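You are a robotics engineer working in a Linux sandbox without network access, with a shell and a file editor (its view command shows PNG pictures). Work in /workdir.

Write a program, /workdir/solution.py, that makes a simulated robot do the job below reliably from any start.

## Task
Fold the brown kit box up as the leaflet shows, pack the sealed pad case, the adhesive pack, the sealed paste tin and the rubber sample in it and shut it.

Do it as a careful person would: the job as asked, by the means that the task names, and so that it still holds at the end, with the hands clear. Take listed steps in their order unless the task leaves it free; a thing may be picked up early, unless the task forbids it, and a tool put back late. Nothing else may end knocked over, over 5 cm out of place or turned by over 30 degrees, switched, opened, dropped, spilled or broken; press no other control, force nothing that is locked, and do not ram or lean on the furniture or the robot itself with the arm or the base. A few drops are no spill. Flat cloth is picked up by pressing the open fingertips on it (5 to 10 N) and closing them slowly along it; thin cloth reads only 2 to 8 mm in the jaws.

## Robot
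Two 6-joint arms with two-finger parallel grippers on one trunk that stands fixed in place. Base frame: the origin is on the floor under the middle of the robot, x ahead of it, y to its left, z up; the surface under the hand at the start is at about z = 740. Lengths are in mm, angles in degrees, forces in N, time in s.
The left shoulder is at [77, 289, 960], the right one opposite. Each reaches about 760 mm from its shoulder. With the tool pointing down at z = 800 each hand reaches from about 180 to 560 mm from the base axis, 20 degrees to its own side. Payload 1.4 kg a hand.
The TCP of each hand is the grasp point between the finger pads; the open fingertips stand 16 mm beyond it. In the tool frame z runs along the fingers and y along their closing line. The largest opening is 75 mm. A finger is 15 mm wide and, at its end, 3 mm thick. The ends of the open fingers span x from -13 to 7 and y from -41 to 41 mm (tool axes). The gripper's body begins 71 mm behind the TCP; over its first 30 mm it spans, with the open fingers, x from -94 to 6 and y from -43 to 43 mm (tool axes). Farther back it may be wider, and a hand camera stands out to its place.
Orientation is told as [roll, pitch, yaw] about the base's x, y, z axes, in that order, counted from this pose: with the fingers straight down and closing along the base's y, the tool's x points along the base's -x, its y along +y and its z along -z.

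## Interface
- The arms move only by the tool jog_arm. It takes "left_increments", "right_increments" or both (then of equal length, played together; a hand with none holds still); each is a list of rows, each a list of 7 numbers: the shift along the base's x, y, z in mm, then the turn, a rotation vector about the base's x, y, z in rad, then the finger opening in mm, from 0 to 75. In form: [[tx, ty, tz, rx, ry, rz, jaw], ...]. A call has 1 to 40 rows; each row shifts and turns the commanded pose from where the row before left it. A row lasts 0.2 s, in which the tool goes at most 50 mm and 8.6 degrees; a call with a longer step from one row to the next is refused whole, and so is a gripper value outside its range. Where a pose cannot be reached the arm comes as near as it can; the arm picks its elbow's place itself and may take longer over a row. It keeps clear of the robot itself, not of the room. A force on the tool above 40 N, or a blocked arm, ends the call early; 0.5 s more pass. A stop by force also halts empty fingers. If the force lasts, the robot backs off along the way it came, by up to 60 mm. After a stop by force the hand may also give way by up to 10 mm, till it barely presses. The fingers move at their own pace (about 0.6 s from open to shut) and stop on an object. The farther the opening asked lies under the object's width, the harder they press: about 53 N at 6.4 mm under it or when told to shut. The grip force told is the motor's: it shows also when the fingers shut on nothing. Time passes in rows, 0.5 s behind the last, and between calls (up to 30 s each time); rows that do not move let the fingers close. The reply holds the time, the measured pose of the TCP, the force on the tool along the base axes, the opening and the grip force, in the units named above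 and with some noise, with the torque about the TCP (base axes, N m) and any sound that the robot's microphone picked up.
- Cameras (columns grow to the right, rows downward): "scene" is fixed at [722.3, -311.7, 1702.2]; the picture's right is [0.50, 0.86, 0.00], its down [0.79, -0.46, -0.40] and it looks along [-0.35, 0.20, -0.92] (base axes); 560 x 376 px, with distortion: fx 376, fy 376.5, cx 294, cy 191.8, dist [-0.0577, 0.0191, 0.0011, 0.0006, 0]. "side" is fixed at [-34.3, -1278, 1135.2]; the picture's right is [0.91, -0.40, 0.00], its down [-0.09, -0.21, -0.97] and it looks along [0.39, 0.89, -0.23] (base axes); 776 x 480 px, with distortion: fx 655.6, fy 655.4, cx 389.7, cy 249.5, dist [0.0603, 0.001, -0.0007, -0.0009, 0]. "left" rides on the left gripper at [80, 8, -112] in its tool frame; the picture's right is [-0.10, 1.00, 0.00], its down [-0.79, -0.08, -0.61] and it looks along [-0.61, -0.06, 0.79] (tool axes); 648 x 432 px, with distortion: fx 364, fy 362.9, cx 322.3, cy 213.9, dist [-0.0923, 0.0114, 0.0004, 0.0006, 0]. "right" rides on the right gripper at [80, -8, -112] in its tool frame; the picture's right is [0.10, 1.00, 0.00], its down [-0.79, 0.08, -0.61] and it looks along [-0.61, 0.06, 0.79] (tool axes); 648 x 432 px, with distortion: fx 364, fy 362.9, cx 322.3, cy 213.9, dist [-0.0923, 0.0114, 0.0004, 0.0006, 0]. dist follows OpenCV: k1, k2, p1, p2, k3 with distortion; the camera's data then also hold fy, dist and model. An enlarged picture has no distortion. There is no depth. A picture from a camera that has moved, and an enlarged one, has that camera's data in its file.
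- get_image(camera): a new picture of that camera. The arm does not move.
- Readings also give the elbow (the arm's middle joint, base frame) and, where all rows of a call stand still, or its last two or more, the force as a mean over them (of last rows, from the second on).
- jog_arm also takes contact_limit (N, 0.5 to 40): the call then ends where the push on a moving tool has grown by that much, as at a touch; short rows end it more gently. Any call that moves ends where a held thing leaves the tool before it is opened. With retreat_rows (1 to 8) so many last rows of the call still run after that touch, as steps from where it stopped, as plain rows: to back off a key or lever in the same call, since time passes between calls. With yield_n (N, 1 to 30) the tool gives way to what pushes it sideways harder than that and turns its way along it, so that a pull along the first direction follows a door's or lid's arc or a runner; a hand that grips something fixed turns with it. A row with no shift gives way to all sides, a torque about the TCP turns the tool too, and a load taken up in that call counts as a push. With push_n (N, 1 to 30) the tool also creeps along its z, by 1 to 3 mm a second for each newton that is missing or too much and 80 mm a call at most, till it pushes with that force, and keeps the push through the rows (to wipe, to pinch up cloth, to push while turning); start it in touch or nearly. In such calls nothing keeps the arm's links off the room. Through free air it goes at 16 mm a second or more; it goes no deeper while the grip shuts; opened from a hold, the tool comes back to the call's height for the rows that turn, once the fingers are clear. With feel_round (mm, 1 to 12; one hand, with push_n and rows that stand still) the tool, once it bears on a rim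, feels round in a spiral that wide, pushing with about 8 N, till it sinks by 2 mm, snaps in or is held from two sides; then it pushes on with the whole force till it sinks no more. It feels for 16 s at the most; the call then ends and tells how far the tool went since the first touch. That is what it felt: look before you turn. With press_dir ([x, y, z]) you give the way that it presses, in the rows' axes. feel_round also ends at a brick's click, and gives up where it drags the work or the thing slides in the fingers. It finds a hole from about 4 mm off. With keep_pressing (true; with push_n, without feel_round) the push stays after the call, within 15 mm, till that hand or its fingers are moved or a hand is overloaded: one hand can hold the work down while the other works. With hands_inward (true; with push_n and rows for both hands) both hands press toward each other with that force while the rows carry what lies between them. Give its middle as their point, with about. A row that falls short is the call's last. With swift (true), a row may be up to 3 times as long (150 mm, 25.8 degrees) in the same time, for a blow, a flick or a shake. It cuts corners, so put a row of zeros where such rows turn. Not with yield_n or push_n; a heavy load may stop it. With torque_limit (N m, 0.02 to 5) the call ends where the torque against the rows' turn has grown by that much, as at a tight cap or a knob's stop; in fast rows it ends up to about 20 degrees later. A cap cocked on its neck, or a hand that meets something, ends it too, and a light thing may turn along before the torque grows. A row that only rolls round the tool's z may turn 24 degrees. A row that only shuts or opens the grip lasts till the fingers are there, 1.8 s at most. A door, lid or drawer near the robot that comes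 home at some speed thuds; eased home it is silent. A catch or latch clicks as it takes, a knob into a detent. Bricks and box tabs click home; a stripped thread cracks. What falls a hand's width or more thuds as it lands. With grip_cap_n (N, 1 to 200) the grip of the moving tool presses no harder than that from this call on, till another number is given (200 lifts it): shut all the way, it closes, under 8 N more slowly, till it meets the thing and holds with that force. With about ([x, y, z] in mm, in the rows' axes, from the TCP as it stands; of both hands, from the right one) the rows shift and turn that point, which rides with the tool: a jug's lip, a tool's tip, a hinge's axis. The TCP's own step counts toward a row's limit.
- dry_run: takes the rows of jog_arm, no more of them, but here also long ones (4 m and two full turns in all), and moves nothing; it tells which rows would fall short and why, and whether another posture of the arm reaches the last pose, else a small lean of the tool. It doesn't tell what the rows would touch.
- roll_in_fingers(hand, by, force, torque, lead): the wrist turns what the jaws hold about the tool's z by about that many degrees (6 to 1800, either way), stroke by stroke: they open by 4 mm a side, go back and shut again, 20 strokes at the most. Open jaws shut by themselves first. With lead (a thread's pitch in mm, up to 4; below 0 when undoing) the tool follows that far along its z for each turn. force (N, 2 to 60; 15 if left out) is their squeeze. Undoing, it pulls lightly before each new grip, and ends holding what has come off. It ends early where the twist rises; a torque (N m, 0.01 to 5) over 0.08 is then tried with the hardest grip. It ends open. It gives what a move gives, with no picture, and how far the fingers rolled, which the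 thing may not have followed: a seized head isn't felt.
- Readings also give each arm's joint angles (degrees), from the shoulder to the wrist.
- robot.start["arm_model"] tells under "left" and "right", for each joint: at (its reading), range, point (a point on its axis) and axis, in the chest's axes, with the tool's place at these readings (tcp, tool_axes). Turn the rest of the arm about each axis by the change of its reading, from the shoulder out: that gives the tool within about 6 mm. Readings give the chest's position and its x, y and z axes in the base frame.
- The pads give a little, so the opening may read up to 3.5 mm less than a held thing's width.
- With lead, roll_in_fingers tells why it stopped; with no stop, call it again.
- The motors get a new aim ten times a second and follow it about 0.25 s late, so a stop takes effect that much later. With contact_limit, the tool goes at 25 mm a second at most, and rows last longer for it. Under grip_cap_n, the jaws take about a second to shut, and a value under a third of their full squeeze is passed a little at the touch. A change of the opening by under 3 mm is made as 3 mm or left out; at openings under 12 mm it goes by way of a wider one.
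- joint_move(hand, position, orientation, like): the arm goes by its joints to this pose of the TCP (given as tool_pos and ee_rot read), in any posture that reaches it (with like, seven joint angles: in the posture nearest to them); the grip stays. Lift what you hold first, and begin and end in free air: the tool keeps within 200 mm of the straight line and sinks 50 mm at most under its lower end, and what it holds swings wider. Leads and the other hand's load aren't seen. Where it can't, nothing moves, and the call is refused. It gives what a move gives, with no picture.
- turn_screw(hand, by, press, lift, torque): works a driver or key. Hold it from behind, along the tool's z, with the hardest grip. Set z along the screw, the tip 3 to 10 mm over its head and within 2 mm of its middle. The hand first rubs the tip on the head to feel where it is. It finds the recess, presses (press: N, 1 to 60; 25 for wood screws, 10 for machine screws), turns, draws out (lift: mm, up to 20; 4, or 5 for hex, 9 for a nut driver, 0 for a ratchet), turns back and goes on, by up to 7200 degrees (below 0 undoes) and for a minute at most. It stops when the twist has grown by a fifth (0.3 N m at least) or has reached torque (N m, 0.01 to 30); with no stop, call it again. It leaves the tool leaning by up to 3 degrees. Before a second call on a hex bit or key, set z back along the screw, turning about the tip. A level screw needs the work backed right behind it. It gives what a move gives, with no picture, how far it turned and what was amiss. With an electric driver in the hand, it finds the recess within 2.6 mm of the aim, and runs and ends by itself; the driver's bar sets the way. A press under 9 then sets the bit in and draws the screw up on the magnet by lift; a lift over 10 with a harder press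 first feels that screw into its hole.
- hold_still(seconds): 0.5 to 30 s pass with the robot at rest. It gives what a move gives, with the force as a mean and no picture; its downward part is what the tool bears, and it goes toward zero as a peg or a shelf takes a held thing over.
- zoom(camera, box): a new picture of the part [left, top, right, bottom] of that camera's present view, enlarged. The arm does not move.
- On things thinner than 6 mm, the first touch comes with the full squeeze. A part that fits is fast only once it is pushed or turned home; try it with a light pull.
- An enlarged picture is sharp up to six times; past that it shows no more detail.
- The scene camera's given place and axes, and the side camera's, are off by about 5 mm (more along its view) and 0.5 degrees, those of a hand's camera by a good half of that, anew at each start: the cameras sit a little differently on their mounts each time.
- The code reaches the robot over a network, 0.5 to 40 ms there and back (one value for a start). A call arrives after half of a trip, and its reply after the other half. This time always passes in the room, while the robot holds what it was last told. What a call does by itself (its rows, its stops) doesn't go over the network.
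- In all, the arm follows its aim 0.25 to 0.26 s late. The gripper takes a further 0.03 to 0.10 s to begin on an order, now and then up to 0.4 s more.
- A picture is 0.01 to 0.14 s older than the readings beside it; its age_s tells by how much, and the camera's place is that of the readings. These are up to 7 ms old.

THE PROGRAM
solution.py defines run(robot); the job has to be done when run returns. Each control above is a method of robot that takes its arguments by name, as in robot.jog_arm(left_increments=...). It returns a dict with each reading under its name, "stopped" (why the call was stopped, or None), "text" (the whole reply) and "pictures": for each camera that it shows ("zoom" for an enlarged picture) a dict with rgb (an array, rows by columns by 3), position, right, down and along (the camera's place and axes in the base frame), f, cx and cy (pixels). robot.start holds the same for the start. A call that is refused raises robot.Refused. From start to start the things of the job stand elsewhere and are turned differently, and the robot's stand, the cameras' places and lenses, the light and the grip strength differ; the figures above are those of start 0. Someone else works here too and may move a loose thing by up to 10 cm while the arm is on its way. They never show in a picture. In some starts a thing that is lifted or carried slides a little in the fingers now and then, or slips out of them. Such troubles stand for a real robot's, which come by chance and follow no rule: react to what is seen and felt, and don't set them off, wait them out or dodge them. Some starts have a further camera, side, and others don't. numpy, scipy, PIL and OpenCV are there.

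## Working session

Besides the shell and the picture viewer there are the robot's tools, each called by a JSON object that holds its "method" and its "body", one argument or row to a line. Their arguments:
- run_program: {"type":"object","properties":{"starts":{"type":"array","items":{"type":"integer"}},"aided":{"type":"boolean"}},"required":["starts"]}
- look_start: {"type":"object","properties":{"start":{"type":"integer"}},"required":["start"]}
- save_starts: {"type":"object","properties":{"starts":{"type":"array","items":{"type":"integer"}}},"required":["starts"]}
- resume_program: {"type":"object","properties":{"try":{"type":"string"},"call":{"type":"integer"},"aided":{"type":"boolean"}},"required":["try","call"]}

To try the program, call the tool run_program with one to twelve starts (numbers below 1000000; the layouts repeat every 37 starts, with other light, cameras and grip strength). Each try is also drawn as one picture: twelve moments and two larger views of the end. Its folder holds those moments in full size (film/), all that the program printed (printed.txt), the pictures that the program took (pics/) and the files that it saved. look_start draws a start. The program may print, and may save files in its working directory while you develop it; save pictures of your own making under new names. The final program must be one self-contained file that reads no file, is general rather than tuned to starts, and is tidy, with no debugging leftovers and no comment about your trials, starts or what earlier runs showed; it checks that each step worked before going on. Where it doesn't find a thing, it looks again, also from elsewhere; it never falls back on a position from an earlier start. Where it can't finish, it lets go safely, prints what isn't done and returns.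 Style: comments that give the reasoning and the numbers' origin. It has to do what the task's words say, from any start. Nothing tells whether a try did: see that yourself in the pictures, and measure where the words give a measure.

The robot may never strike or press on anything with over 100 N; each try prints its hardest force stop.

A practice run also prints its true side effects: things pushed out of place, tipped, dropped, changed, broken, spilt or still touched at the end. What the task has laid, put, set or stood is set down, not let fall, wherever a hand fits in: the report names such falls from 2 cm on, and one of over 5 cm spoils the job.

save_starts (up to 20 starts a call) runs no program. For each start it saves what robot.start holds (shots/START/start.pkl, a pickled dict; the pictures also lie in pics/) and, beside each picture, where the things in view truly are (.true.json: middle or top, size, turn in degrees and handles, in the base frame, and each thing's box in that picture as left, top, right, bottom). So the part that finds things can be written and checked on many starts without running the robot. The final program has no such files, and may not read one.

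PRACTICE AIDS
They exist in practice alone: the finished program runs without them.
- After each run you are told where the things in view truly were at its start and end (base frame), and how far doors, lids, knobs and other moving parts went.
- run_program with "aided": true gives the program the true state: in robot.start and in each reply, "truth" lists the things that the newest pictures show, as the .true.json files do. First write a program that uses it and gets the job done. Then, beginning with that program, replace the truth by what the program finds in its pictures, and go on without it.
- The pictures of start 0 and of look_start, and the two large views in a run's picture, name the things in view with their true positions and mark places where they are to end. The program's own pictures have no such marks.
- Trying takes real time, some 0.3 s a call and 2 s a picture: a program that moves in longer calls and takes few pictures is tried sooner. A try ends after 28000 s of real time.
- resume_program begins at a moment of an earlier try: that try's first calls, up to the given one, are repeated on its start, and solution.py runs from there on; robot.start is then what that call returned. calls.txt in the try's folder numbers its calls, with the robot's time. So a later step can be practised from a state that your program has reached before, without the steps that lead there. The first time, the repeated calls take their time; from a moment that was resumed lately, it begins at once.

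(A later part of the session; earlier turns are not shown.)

{"method": "run_program", "body": {
  "starts": [33,16,10,5,21,0],
  "aided": true
}}

```text
start 33: the program ran to its end; ended at 997 s after 534 calls; force stops 1, the hardest at 40 N; side effects: none; picture: runs/092_start33/film.png
truly, at the start (base frame, mm): brown kit box middle [395.0, -208.0, 741.0], turned 160.0 degrees; sealed pad case middle [507.0, 35.0, 749.0], turned 76.0 degrees; brown kit box inside top [395.0, -210.0, 743.0], turned 160.0 degrees; adhesive pack middle [636.0, 83.0, 750.0], turned -141.0 degrees; sealed paste tin middle [348.0, 70.0, 749.0], turned -6.0 degrees; rubber sample middle [280.0, 130.0, 749.0], turned 110.0 degrees; brown kit box right side middle [284.0, -168.0, 741.0], turned to -0.0 degrees (shut 90.0, open 0.0); brown kit box front wall middle [434.0, -102.0, 741.0], turned to -0.0 degrees (shut 90.0, open 0.0); brown kit box right front ear middle [323.0, -62.0, 741.0], turned to -0.0 degrees (shut 90.0, open 0.0); brown kit box wall top middle [445.0, -74.0, 741.0], turned to -0.0 degrees (shut 90.0, open 0.0); brown kit box back wall middle [357.0, -315.0, 741.0], turned to -0.0 degrees (shut 90.0, open 0.0); brown kit box inner wall middle [455.0, -46.0, 741.0], turned to -0.0 degrees (shut 90.0, open 0.0); brown kit box right back ear middle [246.0, -273.0, 741.0], turned to 0.0 degrees (shut 90.0, open 0.0); brown kit box left side middle [506.0, -249.0, 741.0], turned to 0.0 degrees (shut 90.0, open 0.0); brown kit box left front ear middle [545.0, -143.0, 741.0], turned to -0.0 degrees (shut 90.0, open 0.0); brown kit box left back ear middle [468.0, -354.0, 741.0], turned to 0.0 degrees (shut 90.0, open 0.0)
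truly, at the end (base frame, mm): brown kit box middle [370.0, -179.0, 741.0], turned 160.0 degrees; sealed pad case middle [507.0, 35.0, 749.0], turned 76.0 degrees; brown kit box inside top [370.0, -181.0, 743.0], turned 160.0 degrees; adhesive pack middle [636.0, 83.0, 750.0], turned -141.0 degrees; sealed paste tin middle [348.0, 70.0, 749.0], turned -6.0 degrees; rubber sample middle [280.0, 130.0, 749.0], turned 110.0 degrees; brown kit box lid flap middle [260.0, -485.0, 742.0], turned to 0.0 degrees (shut 90.0, open 0.0); bored stopper middle [380.0, -618.0, 762.0], turned -90.0 degrees; brown kit box lid middle [295.0, -387.0, 742.0], turned to -0.0 degrees (shut 90.0, open 0.0); brown kit box right lid wing middle [193.0, -354.0, 742.0], turned to 0.0 degrees (shut 90.0, open 0.0); brown kit box left lid wing middle [395.0, -427.0, 742.0], turned to 0.4 degrees (shut 90.0, open 0.0); bored stopper middle [380.0, -688.0, 762.0], turned -90.0 degrees; ageing tube middle [465.0, -618.0, 803.0], turned -90.0 degrees; ageing tube middle [465.0, -688.0, 803.0], turned -90.0 degrees; tube board middle [420.0, -688.0, 759.0], turned -90.0 degrees; bored stopper middle [380.0, -758.0, 762.0], turned -90.0 degrees
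truly, parts that move: brown kit box right side turns from 90 (shut) to 0 (open) degrees: -0 at the start, -0 to 135.9 on the way, 79.7 at the end; brown kit box front wall turns from 90 (shut) to 0 (open) degrees: -0 at the start, -0.2 to 90.8 on the way, 50 at the end; brown kit box right front ear turns from 90 (shut) to 0 (open) degrees: -0 at the start, -1.9 to 147.8 on the way, 84 at the end; brown kit box wall top turns from 90 (shut) to 0 (open) degrees: -0 at the start, -0.1 to 43.5 on the way, 20.1 at the end; brown kit box back wall turns from 90 (shut) to 0 (open) degrees: -0 at the start, -1.5 to 7.2 on the way, 0 at the end; brown kit box inner wall turns from 90 (shut) to 0 (open) degrees: -0 at the start, -0.1 to 122.5 on the way, 66.6 at the end; brown kit box right back ear turns from 90 (shut) to 0 (open) degrees: 0 at the start, -2 to 164.8 on the way, 88.3 at the end; brown kit box left side turns from 90 (shut) to 0 (open) degrees: 0 at the start, 0 to 139.9 on the way, 82.2 at the end
STOP roll the front wall over the tabs do not catch in their slots

start 16: the program ran to its end; ended at 1270 s after 693 calls; force stops 0; side effects: none; picture: runs/092_start16/film.png
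truly, at the start (base frame, mm): brown kit box middle [397.0, -194.0, 741.0], turned 180.0 degrees; sealed pad case middle [445.0, 61.0, 749.0], turned 17.0 degrees; brown kit box inside top [397.0, -196.0, 743.0], turned 180.0 degrees; adhesive pack middle [576.0, 88.0, 750.0], turned 80.0 degrees; sealed paste tin middle [350.0, 85.0, 749.0], turned 73.0 degrees; rubber sample middle [282.0, 67.0, 749.0], turned 94.0 degrees; brown kit box right side middle [279.0, -194.0, 741.0], turned to 0.0 degrees (shut 90.0, open 0.0); brown kit box back wall middle [396.0, -308.0, 741.0], turned to -0.0 degrees (shut 90.0, open 0.0); brown kit box right back ear middle [278.0, -306.0, 741.0], turned to 0.0 degrees (shut 90.0, open 0.0); brown kit box front wall middle [397.0, -81.0, 741.0], turned to -0.0 degrees (shut 90.0, open 0.0); brown kit box right front ear middle [279.0, -81.0, 741.0], turned to -0.0 degrees (shut 90.0, open 0.0); brown kit box wall top middle [397.0, -51.0, 741.0], turned to -0.0 degrees (shut 90.0, open 0.0); brown kit box left side middle [515.0, -195.0, 741.0], turned to 0.0 degrees (shut 90.0, open 0.0); brown kit box inner wall middle [397.0, -22.0, 741.0], turned to -0.0 degrees (shut 90.0, open 0.0); brown kit box left back ear middle [514.0, -307.0, 741.0], turned to 0.0 degrees (shut 90.0, open 0.0); brown kit box left front ear middle [515.0, -82.0, 741.0], turned to -0.0 degrees (shut 90.0, open 0.0)
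truly, at the end (base frame, mm): brown kit box middle [473.0, -130.0, 741.0], turned 174.0 degrees; sealed pad case middle [446.0, 67.0, 749.0], turned 11.0 degrees; brown kit box inside top [473.0, -131.0, 743.0], turned 174.0 degrees; adhesive pack middle [576.0, 88.0, 750.0], turned 80.0 degrees; sealed paste tin middle [350.0, 85.0, 749.0], turned 73.0 degrees; rubber sample middle [282.0, 67.0, 749.0], turned 94.0 degrees; bored stopper middle [380.0, -618.0, 762.0], turned -90.0 degrees; bored stopper middle [380.0, -688.0, 762.0], turned -90.0 degrees; ageing tube middle [465.0, -618.0, 803.0], turned -90.0 degrees; brown kit box right lid wing middle [342.0, -341.0, 742.0], turned to 0.4 degrees (shut 90.0, open 0.0); brown kit box lid flap middle [438.0, -452.0, 742.0], turned to 0.0 degrees (shut 90.0, open 0.0); ageing tube middle [465.0, -688.0, 803.0], turned -90.0 degrees; tube board middle [420.0, -688.0, 759.0], turned -90.0 degrees; bored stopper middle [380.0, -758.0, 762.0], turned -90.0 degrees; brown kit box lid middle [449.0, -350.0, 742.0], turned to -0.1 degrees (shut 90.0, open 0.0); ageing tube middle [465.0, -758.0, 803.0], turned -90.0 degrees
truly, parts that move: brown kit box right side turns from 90 (shut) to 0 (open) degrees: 0 at the start, 0 to 139.6 on the way, 81 at the end; brown kit box back wall turns from 90 (shut) to 0 (open) degrees: -0 at the start, -2.2 to 1 on the way, 0.1 at the end; brown kit box right back ear turns from 90 (shut) to 0 (open) degrees: 0 at the start, -7.3 to 166.3 on the way, 88.9 at the end; brown kit box front wall turns from 90 (shut) to 0 (open) degrees: -0 at the start, -0.2 to 90.6 on the way, 47.9 at the end; brown kit box right front ear turns from 90 (shut) to 0 (open) degrees: -0 at the start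, -7.1 to 147.7 on the way, 83.9 at the end; brown kit box wall top turns from 90 (shut) to 0 (open) degrees: -0 at the start, -0 to 90.9 on the way, 48.6 at the end; brown kit box left side turns from 90 (shut) to 0 (open) degrees: 0 at the start, 0 to 139.9 on the way, 82 at the end; brown kit box inner wall turns from 90 (shut) to 0 (open) degrees: -0 at the start, -1 to 105.3 on the way, 62.4 at the end
STOP roll the front wall over the tabs do not catch in their slots

start 10: the program ran to its end; ended at 937 s after 493 calls; force stops 0; side effects: none; picture: runs/092_start10/film.png
truly, at the start (base frame, mm): brown kit box middle [435.0, -178.0, 741.0], turned 176.0 degrees; sealed pad case middle [399.0, 112.0, 749.0], turned 16.0 degrees; brown kit box inside top [435.0, -179.0, 743.0], turned 176.0 degrees; adhesive pack middle [533.0, 130.0, 750.0], turned -118.0 degrees; sealed paste tin middle [428.0, 191.0, 749.0], turned 109.0 degrees; rubber sample middle [672.0, 111.0, 749.0], turned -36.0 degrees; brown kit box right front ear middle [326.0, -57.0, 741.0], turned to -0.0 degrees (shut 90.0, open 0.0); brown kit box right side middle [317.0, -169.0, 741.0], turned to 0.0 degrees (shut 90.0, open 0.0); brown kit box inner wall middle [448.0, -6.0, 741.0], turned to -0.0 degrees (shut 90.0, open 0.0); brown kit box front wall middle [443.0, -65.0, 741.0], turned to -0.0 degrees (shut 90.0, open 0.0); brown kit box wall top middle [446.0, -35.0, 741.0], turned to -0.0 degrees (shut 90.0, open 0.0); brown kit box right back ear middle [309.0, -281.0, 741.0], turned to 0.0 degrees (shut 90.0, open 0.0); brown kit box back wall middle [426.0, -291.0, 741.0], turned to -0.0 degrees (shut 90.0, open 0.0); brown kit box left front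 ear middle [561.0, -74.0, 741.0], turned to -0.0 degrees (shut 90.0, open 0.0); brown kit box left side middle [553.0, -187.0, 741.0], turned to 0.0 degrees (shut 90.0, open 0.0); brown kit box right lid wing middle [311.0, -394.0, 741.0], turned to 0.0 degrees (shut 90.0, open 0.0)
truly, at the end (base frame, mm): brown kit box middle [385.0, -157.0, 741.0], turned 175.0 degrees; sealed pad case middle [399.0, 112.0, 749.0], turned 16.0 degrees; brown kit box inside top [384.0, -159.0, 743.0], turned 175.0 degrees; adhesive pack middle [533.0, 130.0, 750.0], turned -118.0 degrees; sealed paste tin middle [428.0, 191.0, 749.0], turned 109.0 degrees; rubber sample middle [672.0, 111.0, 749.0], turned -36.0 degrees; brown kit box lid flap middle [354.0, -480.0, 742.0], turned to 0.0 degrees (shut 90.0, open 0.0); brown kit box right lid wing middle [256.0, -371.0, 742.0], turned to 0.0 degrees (shut 90.0, open 0.0); bored stopper middle [430.0, -568.0, 762.0], turned -90.0 degrees; brown kit box lid middle [364.0, -377.0, 741.0], turned to 0.0 degrees (shut 90.0, open 0.0); bored stopper middle [430.0, -638.0, 762.0], turned -90.0 degrees; ageing tube middle [515.0, -568.0, 803.0], turned -90.0 degrees; bored stopper middle [430.0, -708.0, 762.0], turned -90.0 degrees; ageing tube middle [515.0, -638.0, 803.0], turned -90.0 degrees; brown kit box right back ear middle [310.0, -232.0, 772.0], turned to 92.5 degrees (shut 90.0, open 0.0); brown kit box left lid wing middle [471.0, -391.0, 742.0], turned to 0.4 degrees (shut 90.0, open 0.0)
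truly, parts that move: brown kit box right front ear turns from 90 (shut) to 0 (open) degrees: -0 at the start, -2.3 to 148.3 on the way, 84.3 at the end; brown kit box right side turns from 90 (shut) to 0 (open) degrees: 0 at the start, 0 to 136.2 on the way, 81 at the end; brown kit box inner wall turns from 90 (shut) to 0 (open) degrees: -0 at the start, -0.2 to 118.8 on the way, 65.9 at the end; brown kit box front wall turns from 90 (shut) to 0 (open) degrees: -0 at the start, -0.2 to 90.7 on the way, 52.1 at the end; brown kit box wall top turns from 90 (shut) to 0 (open) degrees: -0 at the start, -0.1 to 44.4 on the way, 20.8 at the end; brown kit box right back ear turns from 90 (shut) to 0 (open) degrees: 0 at the start, -2.4 to 165.5 on the way, 92.5 at the end; brown kit box back wall turns from 90 (shut) to 0 (open) degrees: -0 at the start, -1.5 to 1.5 on the way, 0 at the end; brown kit box left front ear turns from 90 (shut) to 0 (open) degrees: -0 at the start, -7.1 to 151.3 on the way, 86 at the end
STOP roll the front wall over the tabs do not catch in their slots

start 5: the program ran to its end; ended at 985 s after 514 calls; force stops 1, the hardest at 40 N; side effects: none; picture: runs/092_start5/film.png
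truly, at the start (base frame, mm): brown kit box middle [395.0, -190.0, 741.0], turned 165.0 degrees; sealed pad case middle [430.0, 73.0, 749.0], turned -163.0 degrees; brown kit box inside top [395.0, -192.0, 743.0], turned 165.0 degrees; adhesive pack middle [551.0, 139.0, 750.0], turned 76.0 degrees; sealed paste tin middle [329.0, 84.0, 749.0], turned 125.0 degrees; rubber sample middle [585.0, 33.0, 749.0], turned -10.0 degrees; brown kit box right side middle [281.0, -160.0, 741.0], turned to -0.0 degrees (shut 90.0, open 0.0); brown kit box back wall middle [366.0, -300.0, 741.0], turned to -0.0 degrees (shut 90.0, open 0.0); brown kit box right back ear middle [252.0, -269.0, 741.0], turned to 0.0 degrees (shut 90.0, open 0.0); brown kit box front wall middle [425.0, -81.0, 741.0], turned to -0.0 degrees (shut 90.0, open 0.0); brown kit box right front ear middle [310.0, -51.0, 741.0], turned to -0.0 degrees (shut 90.0, open 0.0); brown kit box wall top middle [432.0, -52.0, 741.0], turned to -0.0 degrees (shut 90.0, open 0.0); brown kit box left side middle [510.0, -221.0, 741.0], turned to 0.0 degrees (shut 90.0, open 0.0); brown kit box inner wall middle [440.0, -24.0, 741.0], turned to -0.0 degrees (shut 90.0, open 0.0); brown kit box left back ear middle [481.0, -330.0, 741.0], turned to 0.0 degrees (shut 90.0, open 0.0); brown kit box left front ear middle [538.0, -112.0, 741.0], turned to -0.0 degrees (shut 90.0, open 0.0)
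truly, at the end (base frame, mm): brown kit box middle [373.0, -177.0, 741.0], turned -180.0 degrees; sealed pad case middle [430.0, 73.0, 749.0], turned -163.0 degrees; brown kit box inside top [373.0, -179.0, 743.0], turned -180.0 degrees; adhesive pack middle [551.0, 139.0, 750.0], turned 76.0 degrees; sealed paste tin middle [323.0, 95.0, 749.0], turned 129.0 degrees; rubber sample middle [585.0, 33.0, 749.0], turned -10.0 degrees; brown kit box right lid wing middle [267.0, -402.0, 742.0], turned to 0.3 degrees (shut 90.0, open 0.0); brown kit box lid flap middle [376.0, -502.0, 741.0], turned to 0.0 degrees (shut 90.0, open 0.0); bored stopper middle [380.0, -618.0, 762.0], turned -90.0 degrees; brown kit box lid middle [375.0, -398.0, 742.0], turned to -0.0 degrees (shut 90.0, open 0.0); bored stopper middle [380.0, -688.0, 762.0], turned -90.0 degrees; ageing tube middle [465.0, -618.0, 803.0], turned -90.0 degrees; ageing tube middle [465.0, -688.0, 803.0], turned -90.0 degrees; brown kit box right back ear middle [306.0, -262.0, 773.0], turned to 87.5 degrees (shut 90.0, open 0.0); tube board middle [420.0, -688.0, 759.0], turned -90.0 degrees; bored stopper middle [380.0, -758.0, 762.0], turned -90.0 degrees
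truly, parts that move: brown kit box right side turns from 90 (shut) to 0 (open) degrees: -0 at the start, -0 to 134.5 on the way, 79 at the end; brown kit box back wall turns from 90 (shut) to 0 (open) degrees: -0 at the start, -0.6 to 6.8 on the way, 0 at the end; brown kit box right back ear turns from 90 (shut) to 0 (open) degrees: 0 at the start, -0.5 to 165.8 on the way, 87.5 at the end; brown kit box front wall turns from 90 (shut) to 0 (open) degrees: -0 at the start, -0.2 to 91.3 on the way, 51.5 at the end; brown kit box right front ear turns from 90 (shut) to 0 (open) degrees: -0 at the start, -0.5 to 148.6 on the way, 84.4 at the end; brown kit box wall top turns from 90 (shut) to 0 (open) degrees: -0 at the start, -0.1 to 86.1 on the way, 48.3 at the end; brown kit box left side turns from 90 (shut) to 0 (open) degrees: 0 at the start, 0 to 139.8 on the way, 82.2 at the end; brown kit box inner wall turns from 90 (shut) to 0 (open) degrees: -0 at the start, -1.4 to 24.1 on the way, 9.3 at the end
STOP roll the front wall over the tabs do not catch in their slots

start 21: the program ran to its end; ended at 1101 s after 614 calls; force stops 2, the hardest at 40 N; side effects: none; picture: runs/092_start21/film.png
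truly, at the start (base frame, mm): brown kit box middle [432.0, -239.0, 741.0], turned 170.0 degrees; sealed pad case middle [430.0, 61.0, 749.0], turned 137.0 degrees; brown kit box inside top [431.0, -241.0, 743.0], turned 170.0 degrees; adhesive pack middle [551.0, 1.0, 750.0], turned 138.0 degrees; sealed paste tin middle [329.0, 17.0, 749.0], turned 84.0 degrees; rubber sample middle [334.0, 94.0, 749.0], turned -6.0 degrees; brown kit box right side middle [315.0, -218.0, 741.0], turned to 0.0 degrees (shut 90.0, open 0.0); brown kit box right back ear middle [296.0, -329.0, 741.0], turned to 0.0 degrees (shut 90.0, open 0.0); brown kit box right front ear middle [335.0, -108.0, 741.0], turned to -0.0 degrees (shut 90.0, open 0.0); brown kit box back wall middle [412.0, -351.0, 741.0], turned to -0.0 degrees (shut 90.0, open 0.0); brown kit box front wall middle [451.0, -127.0, 741.0], turned to -0.0 degrees (shut 90.0, open 0.0); brown kit box right lid wing middle [287.0, -442.0, 741.0], turned to 0.0 degrees (shut 90.0, open 0.0); brown kit box wall top middle [456.0, -98.0, 741.0], turned to -0.0 degrees (shut 90.0, open 0.0); brown kit box inner wall middle [462.0, -69.0, 741.0], turned to -0.0 degrees (shut 90.0, open 0.0); brown kit box lid middle [393.0, -457.0, 741.0], turned to 0.0 degrees (shut 90.0, open 0.0); brown kit box left side middle [548.0, -259.0, 741.0], turned to 0.0 degrees (shut 90.0, open 0.0)
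truly, at the end (base frame, mm): brown kit box middle [408.0, -215.0, 741.0], turned -179.0 degrees; sealed pad case middle [430.0, 61.0, 749.0], turned 137.0 degrees; brown kit box inside top [408.0, -217.0, 743.0], turned -179.0 degrees; adhesive pack middle [551.0, 1.0, 750.0], turned 138.0 degrees; sealed paste tin middle [329.0, 17.0, 749.0], turned 84.0 degrees; rubber sample middle [334.0, 94.0, 749.0], turned -6.0 degrees; brown kit box right lid wing middle [302.0, -441.0, 742.0], turned to 0.4 degrees (shut 90.0, open 0.0); bored stopper middle [380.0, -668.0, 762.0], turned -90.0 degrees; brown kit box lid flap middle [411.0, -540.0, 742.0], turned to 0.0 degrees (shut 90.0, open 0.0); brown kit box lid middle [410.0, -436.0, 742.0], turned to -0.1 degrees (shut 90.0, open 0.0); brown kit box right back ear middle [341.0, -299.0, 772.0], turned to 90.8 degrees (shut 90.0, open 0.0); ageing tube middle [465.0, -668.0, 803.0], turned -90.0 degrees; bored stopper middle [380.0, -738.0, 762.0], turned -90.0 degrees; brown kit box back wall middle [409.0, -328.0, 742.0], turned to 0.0 degrees (shut 90.0, open 0.0); ageing tube middle [465.0, -738.0, 803.0], turned -90.0 degrees; tube board middle [420.0, -738.0, 759.0], turned -90.0 degrees
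truly, parts that move: brown kit box right side turns from 90 (shut) to 0 (open) degrees: 0 at the start, 0 to 135.9 on the way, 80.5 at the end; brown kit box right back ear turns from 90 (shut) to 0 (open) degrees: 0 at the start, -2 to 165.7 on the way, 90.8 at the end; brown kit box right front ear turns from 90 (shut) to 0 (open) degrees: -0 at the start, -1.9 to 146.8 on the way, 83.4 at the end; brown kit box back wall turns from 90 (shut) to 0 (open) degrees: -0 at the start, -1.7 to 0.7 on the way, 0 at the end; brown kit box front wall turns from 90 (shut) to 0 (open) degrees: -0 at the start, -0.2 to 90.7 on the way, 52.2 at the end; brown kit box right lid wing turns from 90 (shut) to 0 (open) degrees: 0 at the start, 0 to 0.5 on the way, 0.4 at the end; brown kit box wall top turns from 90 (shut) to 0 (open) degrees: -0 at the start, -0.1 to 42.9 on the way, 22.3 at the end; brown kit box inner wall turns from 90 (shut) to 0 (open) degrees: -0 at the start, -1.4 to 123.4 on the way, 72.8 at the end
STOP roll the front wall over the tabs do not catch in their slots

start 0: the program ran to its end; ended at 170 s after 98 calls; force stops 0; side effects: none; picture: runs/092_start0/film.png
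truly, at the start (base frame, mm): brown kit box middle [434.0, -173.0, 741.0], turned -178.0 degrees; sealed pad case middle [630.0, 55.0, 749.0], turned 165.0 degrees; brown kit box inside top [434.0, -175.0, 743.0], turned -178.0 degrees; adhesive pack middle [535.0, 100.0, 750.0], turned -12.0 degrees; sealed paste tin middle [349.0, 86.0, 749.0], turned -170.0 degrees; rubber sample middle [425.0, 120.0, 749.0], turned 32.0 degrees; brown kit box right side middle [316.0, -178.0, 741.0], turned to 0.0 degrees (shut 90.0, open 0.0); brown kit box right back ear middle [321.0, -291.0, 741.0], turned to 0.0 degrees (shut 90.0, open 0.0); brown kit box right front ear middle [311.0, -66.0, 741.0], turned to -0.0 degrees (shut 90.0, open 0.0); brown kit box back wall middle [438.0, -286.0, 741.0], turned to -0.0 degrees (shut 90.0, open 0.0); brown kit box inner wall middle [426.0, -1.0, 741.0], turned to -0.0 degrees (shut 90.0, open 0.0); brown kit box front wall middle [429.0, -60.0, 741.0], turned to -0.0 degrees (shut 90.0, open 0.0); brown kit box wall top middle [428.0, -30.0, 741.0], turned to -0.0 degrees (shut 90.0, open 0.0); brown kit box left side middle [552.0, -168.0, 741.0], turned to 0.0 degrees (shut 90.0, open 0.0); brown kit box right lid wing middle [336.0, -402.0, 741.0], turned to 0.0 degrees (shut 90.0, open 0.0); brown kit box left back ear middle [556.0, -281.0, 741.0], turned to 0.0 degrees (shut 90.0, open 0.0)
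truly, at the end (base frame, mm): brown kit box middle [432.0, -170.0, 742.0], turned -177.0 degrees; sealed pad case middle [630.0, 55.0, 749.0], turned 165.0 degrees; brown kit box inside top [432.0, -171.0, 743.0], turned -177.0 degrees; adhesive pack middle [535.0, 100.0, 750.0], turned -12.0 degrees; sealed paste tin middle [349.0, 86.0, 749.0], turned -170.0 degrees; rubber sample middle [425.0, 120.0, 749.0], turned 32.0 degrees; brown kit box right lid wing middle [338.0, -400.0, 742.0], turned to 0.1 degrees (shut 90.0, open 0.0); bored stopper middle [430.0, -618.0, 762.0], turned -90.0 degrees; brown kit box lid flap middle [451.0, -494.0, 742.0], turned to 0.0 degrees (shut 90.0, open 0.0); brown kit box right back ear middle [339.0, -288.0, 767.0], turned to 0.1 degrees (shut 90.0, open 0.0); bored stopper middle [430.0, -688.0, 762.0], turned -90.0 degrees; brown kit box lid middle [445.0, -390.0, 741.0], turned to 0.0 degrees (shut 90.0, open 0.0); ageing tube middle [515.0, -618.0, 803.0], turned -90.0 degrees; bored stopper middle [430.0, -758.0, 762.0], turned -90.0 degrees; ageing tube middle [515.0, -688.0, 803.0], turned -90.0 degrees; tube board middle [470.0, -688.0, 759.0], turned -90.0 degrees
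truly, parts that move: brown kit box right side turns from 90 (shut) to 0 (open) degrees: 0 at the start, 0 to 122.3 on the way, 70.9 at the end; brown kit box right back ear turns from 90 (shut) to 0 (open) degrees: 0 at the start, 0 to 0.2 on the way, 0.1 at the end; brown kit box right front ear turns from 90 (shut) to 0 (open) degrees: -0 at the start, -0 to 0.2 on the way, 0.1 at the end; brown kit box back wall turns from 90 (shut) to 0 (open) degrees: -0 at the start, -1.1 to 0.2 on the way, -0 at the end; brown kit box inner wall turns from 90 (shut) to 0 (open) degrees: -0 at the start, -0 to -0 on the way, -0 at the end; brown kit box front wall turns from 90 (shut) to 0 (open) degrees: -0 at the start, -0 to 0.9 on the way, 0.7 at the end; brown kit box wall top turns from 90 (shut) to 0 (open) degrees: -0 at the start, -0 to -0 on the way, 0 at the end; brown kit box left side turns from 90 (shut) to 0 (open) degrees: 0 at the start, 0 to 139.8 on the way, 80.9 at the end
STOP raise the side walls no room for the hands (near)
```

```bash
cd /workdir; cat /tmp/dryA.txt /tmp/dryB.txt | paste - - | sed 's/front=.*\t//' | cut -c1-110; grep -v '^   look' runs/092_start33/log.txt | cut -c1-420 | sed 's/|[^|]*=>/ =>/' | head -40
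```

```text
0 STOP raise the side walls no room for the hands (near)	   cpu 3 sim 99
1 STOP raise the side walls no room for the hands (near)	   cpu 4 sim 121
2 DONE    cpu 21 sim 810
3 DONE    cpu 54 sim 845
4 STOP raise the side walls no room for the hands (near)	   cpu 10 sim 52
5 DONE    cpu 70 sim 774
6 STOP raise the side walls no room for the hands (near)	   cpu 7 sim 118
7 DONE    cpu 51 sim 752
8 DONE    cpu 38 sim 780
9 DONE    cpu 39 sim 792
10 DONE    cpu 48 sim 790
11 DONE    cpu 57 sim 790
12 STOP raise the side walls no room for the hands (near)	   cpu 4 sim 119
13 STOP pack the four things the adhesive pack is out of reach	   cpu 46 sim 638
14 STOP raise the side walls no room for the hands (near)	   cpu 4 sim 106
15 STOP raise the side walls no room for the hands (near)	   cpu 5 sim 113
16 DONE    cpu 37 sim 769
17 STOP raise the side walls no room for the hands (near)	   cpu 4 sim 121
18 STOP raise the side walls no room for the hands (near)	   cpu 1 sim 55
19 STOP raise the side walls no room for the hands (near)	   cpu 3 sim 106
20 DONE    cpu 43 sim 751
21 DONE    cpu 69 sim 789
22 DONE    cpu 66 sim 798
23 STOP raise the side walls no room for the hands (near)	   cpu 6 sim 119
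24 DONE    cpu 81 sim 795
25 STOP raise the side walls no room for the hands (near)	   cpu 4 sim 118
26 DONE    cpu 36 sim 758
27 STOP raise the side walls no room for the hands (near)	   cpu 5 sim 105
28 DONE    cpu 40 sim 804
29 STOP raise the side walls no room for the hands (near)	   cpu 6 sim 119
30 STOP raise the side walls no room for the hands (far)	   cpu 1 sim 4
31 DONE    cpu 40 sim 825
32 DONE    cpu 40 sim 790
33 DONE    cpu 54 sim 806
34 DONE    cpu 28 sim 732
35 STOP raise the side walls no room for the hands (near)	   cpu 3 sim 102
36 STOP pack the four things the adhesive pack is out of reach	   cpu 46 sim 652
== find the blank  [ 395. -205.  -20.] [ 395. -208.  -20.]
CK 1 30 t49
Lift far ('right', 0, -1, 40)  => 15 d 2 0 0 t74
right hand: stopped in row 2 (right hand): the force on the tool passed its limit at 40 N (the readings are from after the stop); the commanded pose is now the measured one
Climb far ('right', 0, -1, 50)  => 23 d -10 3 2 t93
Climb far ('right', 0, -1, 50)  => 82 d 4 0 0 t124
Lift near ('right', 60, 1, 40)  => 11 d -2 2 0 t147
right hand: right hand out of reach, approached as far as the arm can: row 18 (row 18: the arm would meet the robot's body; short by 6.0 mm and 7.0 degrees)
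Lift near ('right', 0, 1, 40)  => 13 d -2 1 0 t173
Lift near ('right', 60, 1, 40)  => 13 d 1 0 0 t196
Lift near ('right', 60, 1, 40)  => 26 d -2 1 0 t214
Climb near ('right', -60, 1, 46)  => 79 d -2 0 0 t244
== raise the side walls near=79 far=81 [ 381. -199.  -18.] [ 384. -201.  -18.]
CK 2 148 t244
Lift top ('right', -50, 1, 40)  => -0,12,1 d 1 2 0 t265
Lift top ('right', -50, 1, 40)  => -0,18,0 d 1 3 0 t282
ear nfe ('right', -1, 0)  => 84,80,y-2 d -4 -2 -2 t308
ear fbe ('right', 1, 0)  => 89,82,y-3 d 4 1 -3 t342
ear ffe ('right', 1, 30)  => 85,82,y6 d -1 -9 6 t369
ear nbe ('right', -1, 15)  => 86,80,y6 d -5 11 6 t399
ear nbe ('right', -1, 0)  => 88,80,y5 d -2 4 5 t425
== fold the ears in top=18 near=80 nfe=84 nbe=88 far=82 ffe=84 fbe=89 [ 373. -189.   -6.] [ 378. -191.   -6.]
CK 3 227 t425
roll_front (-30, 1, -15, 42) ('far', 0, 1, 0) (74, 20, 20, -90, 18) n227 [ 373. -189.   -6.]
    r75 1,18,0 | r2 0,18,0 | r2 0,18,0 | l0 0,18,0 | l0 0,18,0 | l0 10,38,9 | l0 15,37,8 | l0 34,27,4 | l0 57,27,4 | l15 84,27,3 | l50 90,31,6 | l48 90,41,14 | l39 90,33,60 | l30 90,25,87 | l21 91,22,101 | l15 90,20,111 | l13 90,23,115 | the inner wall did not go down
l75 88,32,98 | l75 52,20,60 | r75 52,20,60 | r75 52,20,60 |    look 256 left 0.99 inner:39/60~5 top:42/20~5
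=> 52,20,60 d -3 -3 1 t475
roll_front (-58, 1, -5, 42) ('far', 0, 1, 0) (74, 10, 10, -90, 18) n256 [ 375. -191.   -5.]
       look 259 right 0.82 inner:39/60~5 top:42/20~5
r75 52,20,60 | r2 51,20,60 | r2 51,20,60 |    look 264 left 0.95 inner:44/60~5 top:36/20~4
l71 51,20,60 | l34 76,22,69 | l28 90,25,74 | l17 90,25,75 | l10 90,25,76 | l6 90,25,79 | the inner wall did not go down
l74 80,27,93 | l75 47,20,60 | r75 47,20,60 | r75 47,20,60 |    look 277 left 0.97 inner:43/60~9 top:37/20~10
=> 47,20,60 d 0 3 -2 t516
roll_front (-30, 1, -15, 42) ('far', 0, 1, 0) (74, 20, 20, -90, 18) n277 [ 373. -187.   -7.]
       look 280 right 0.82 inner:43/60~9 top:36/20~10
r75 47,20,60 | r2 47,20,60 | r2 47,20,60 |    look 285 left 0.87 top:41/20~8 inner:40/60~7
l0 47,20,60 | l0 47,20,60 | l0 53,20,60 | l50 61,22,65 | l47 64,26,79 | l39 74,27,79 | l28 90,28,79 | l17 90,28,79 | l9 90,28,80 | l5 89,35,115 | the inner wall did not go down
l74 90,35,122 | l75 51,20,66 | r74 51,20,66 | r74 51,20,66 |    look 302 left 0.95 nfe:88/84~2 inner:44/66~4 top:44/20~4
=> 51,20,66 d 0 6 -3 t562
roll_front (-30, 1, -15, 42) ('far', 0, 1, 0) (74, 20, 20, -90, 18) n302 [ 374. -180.  -10.]
```

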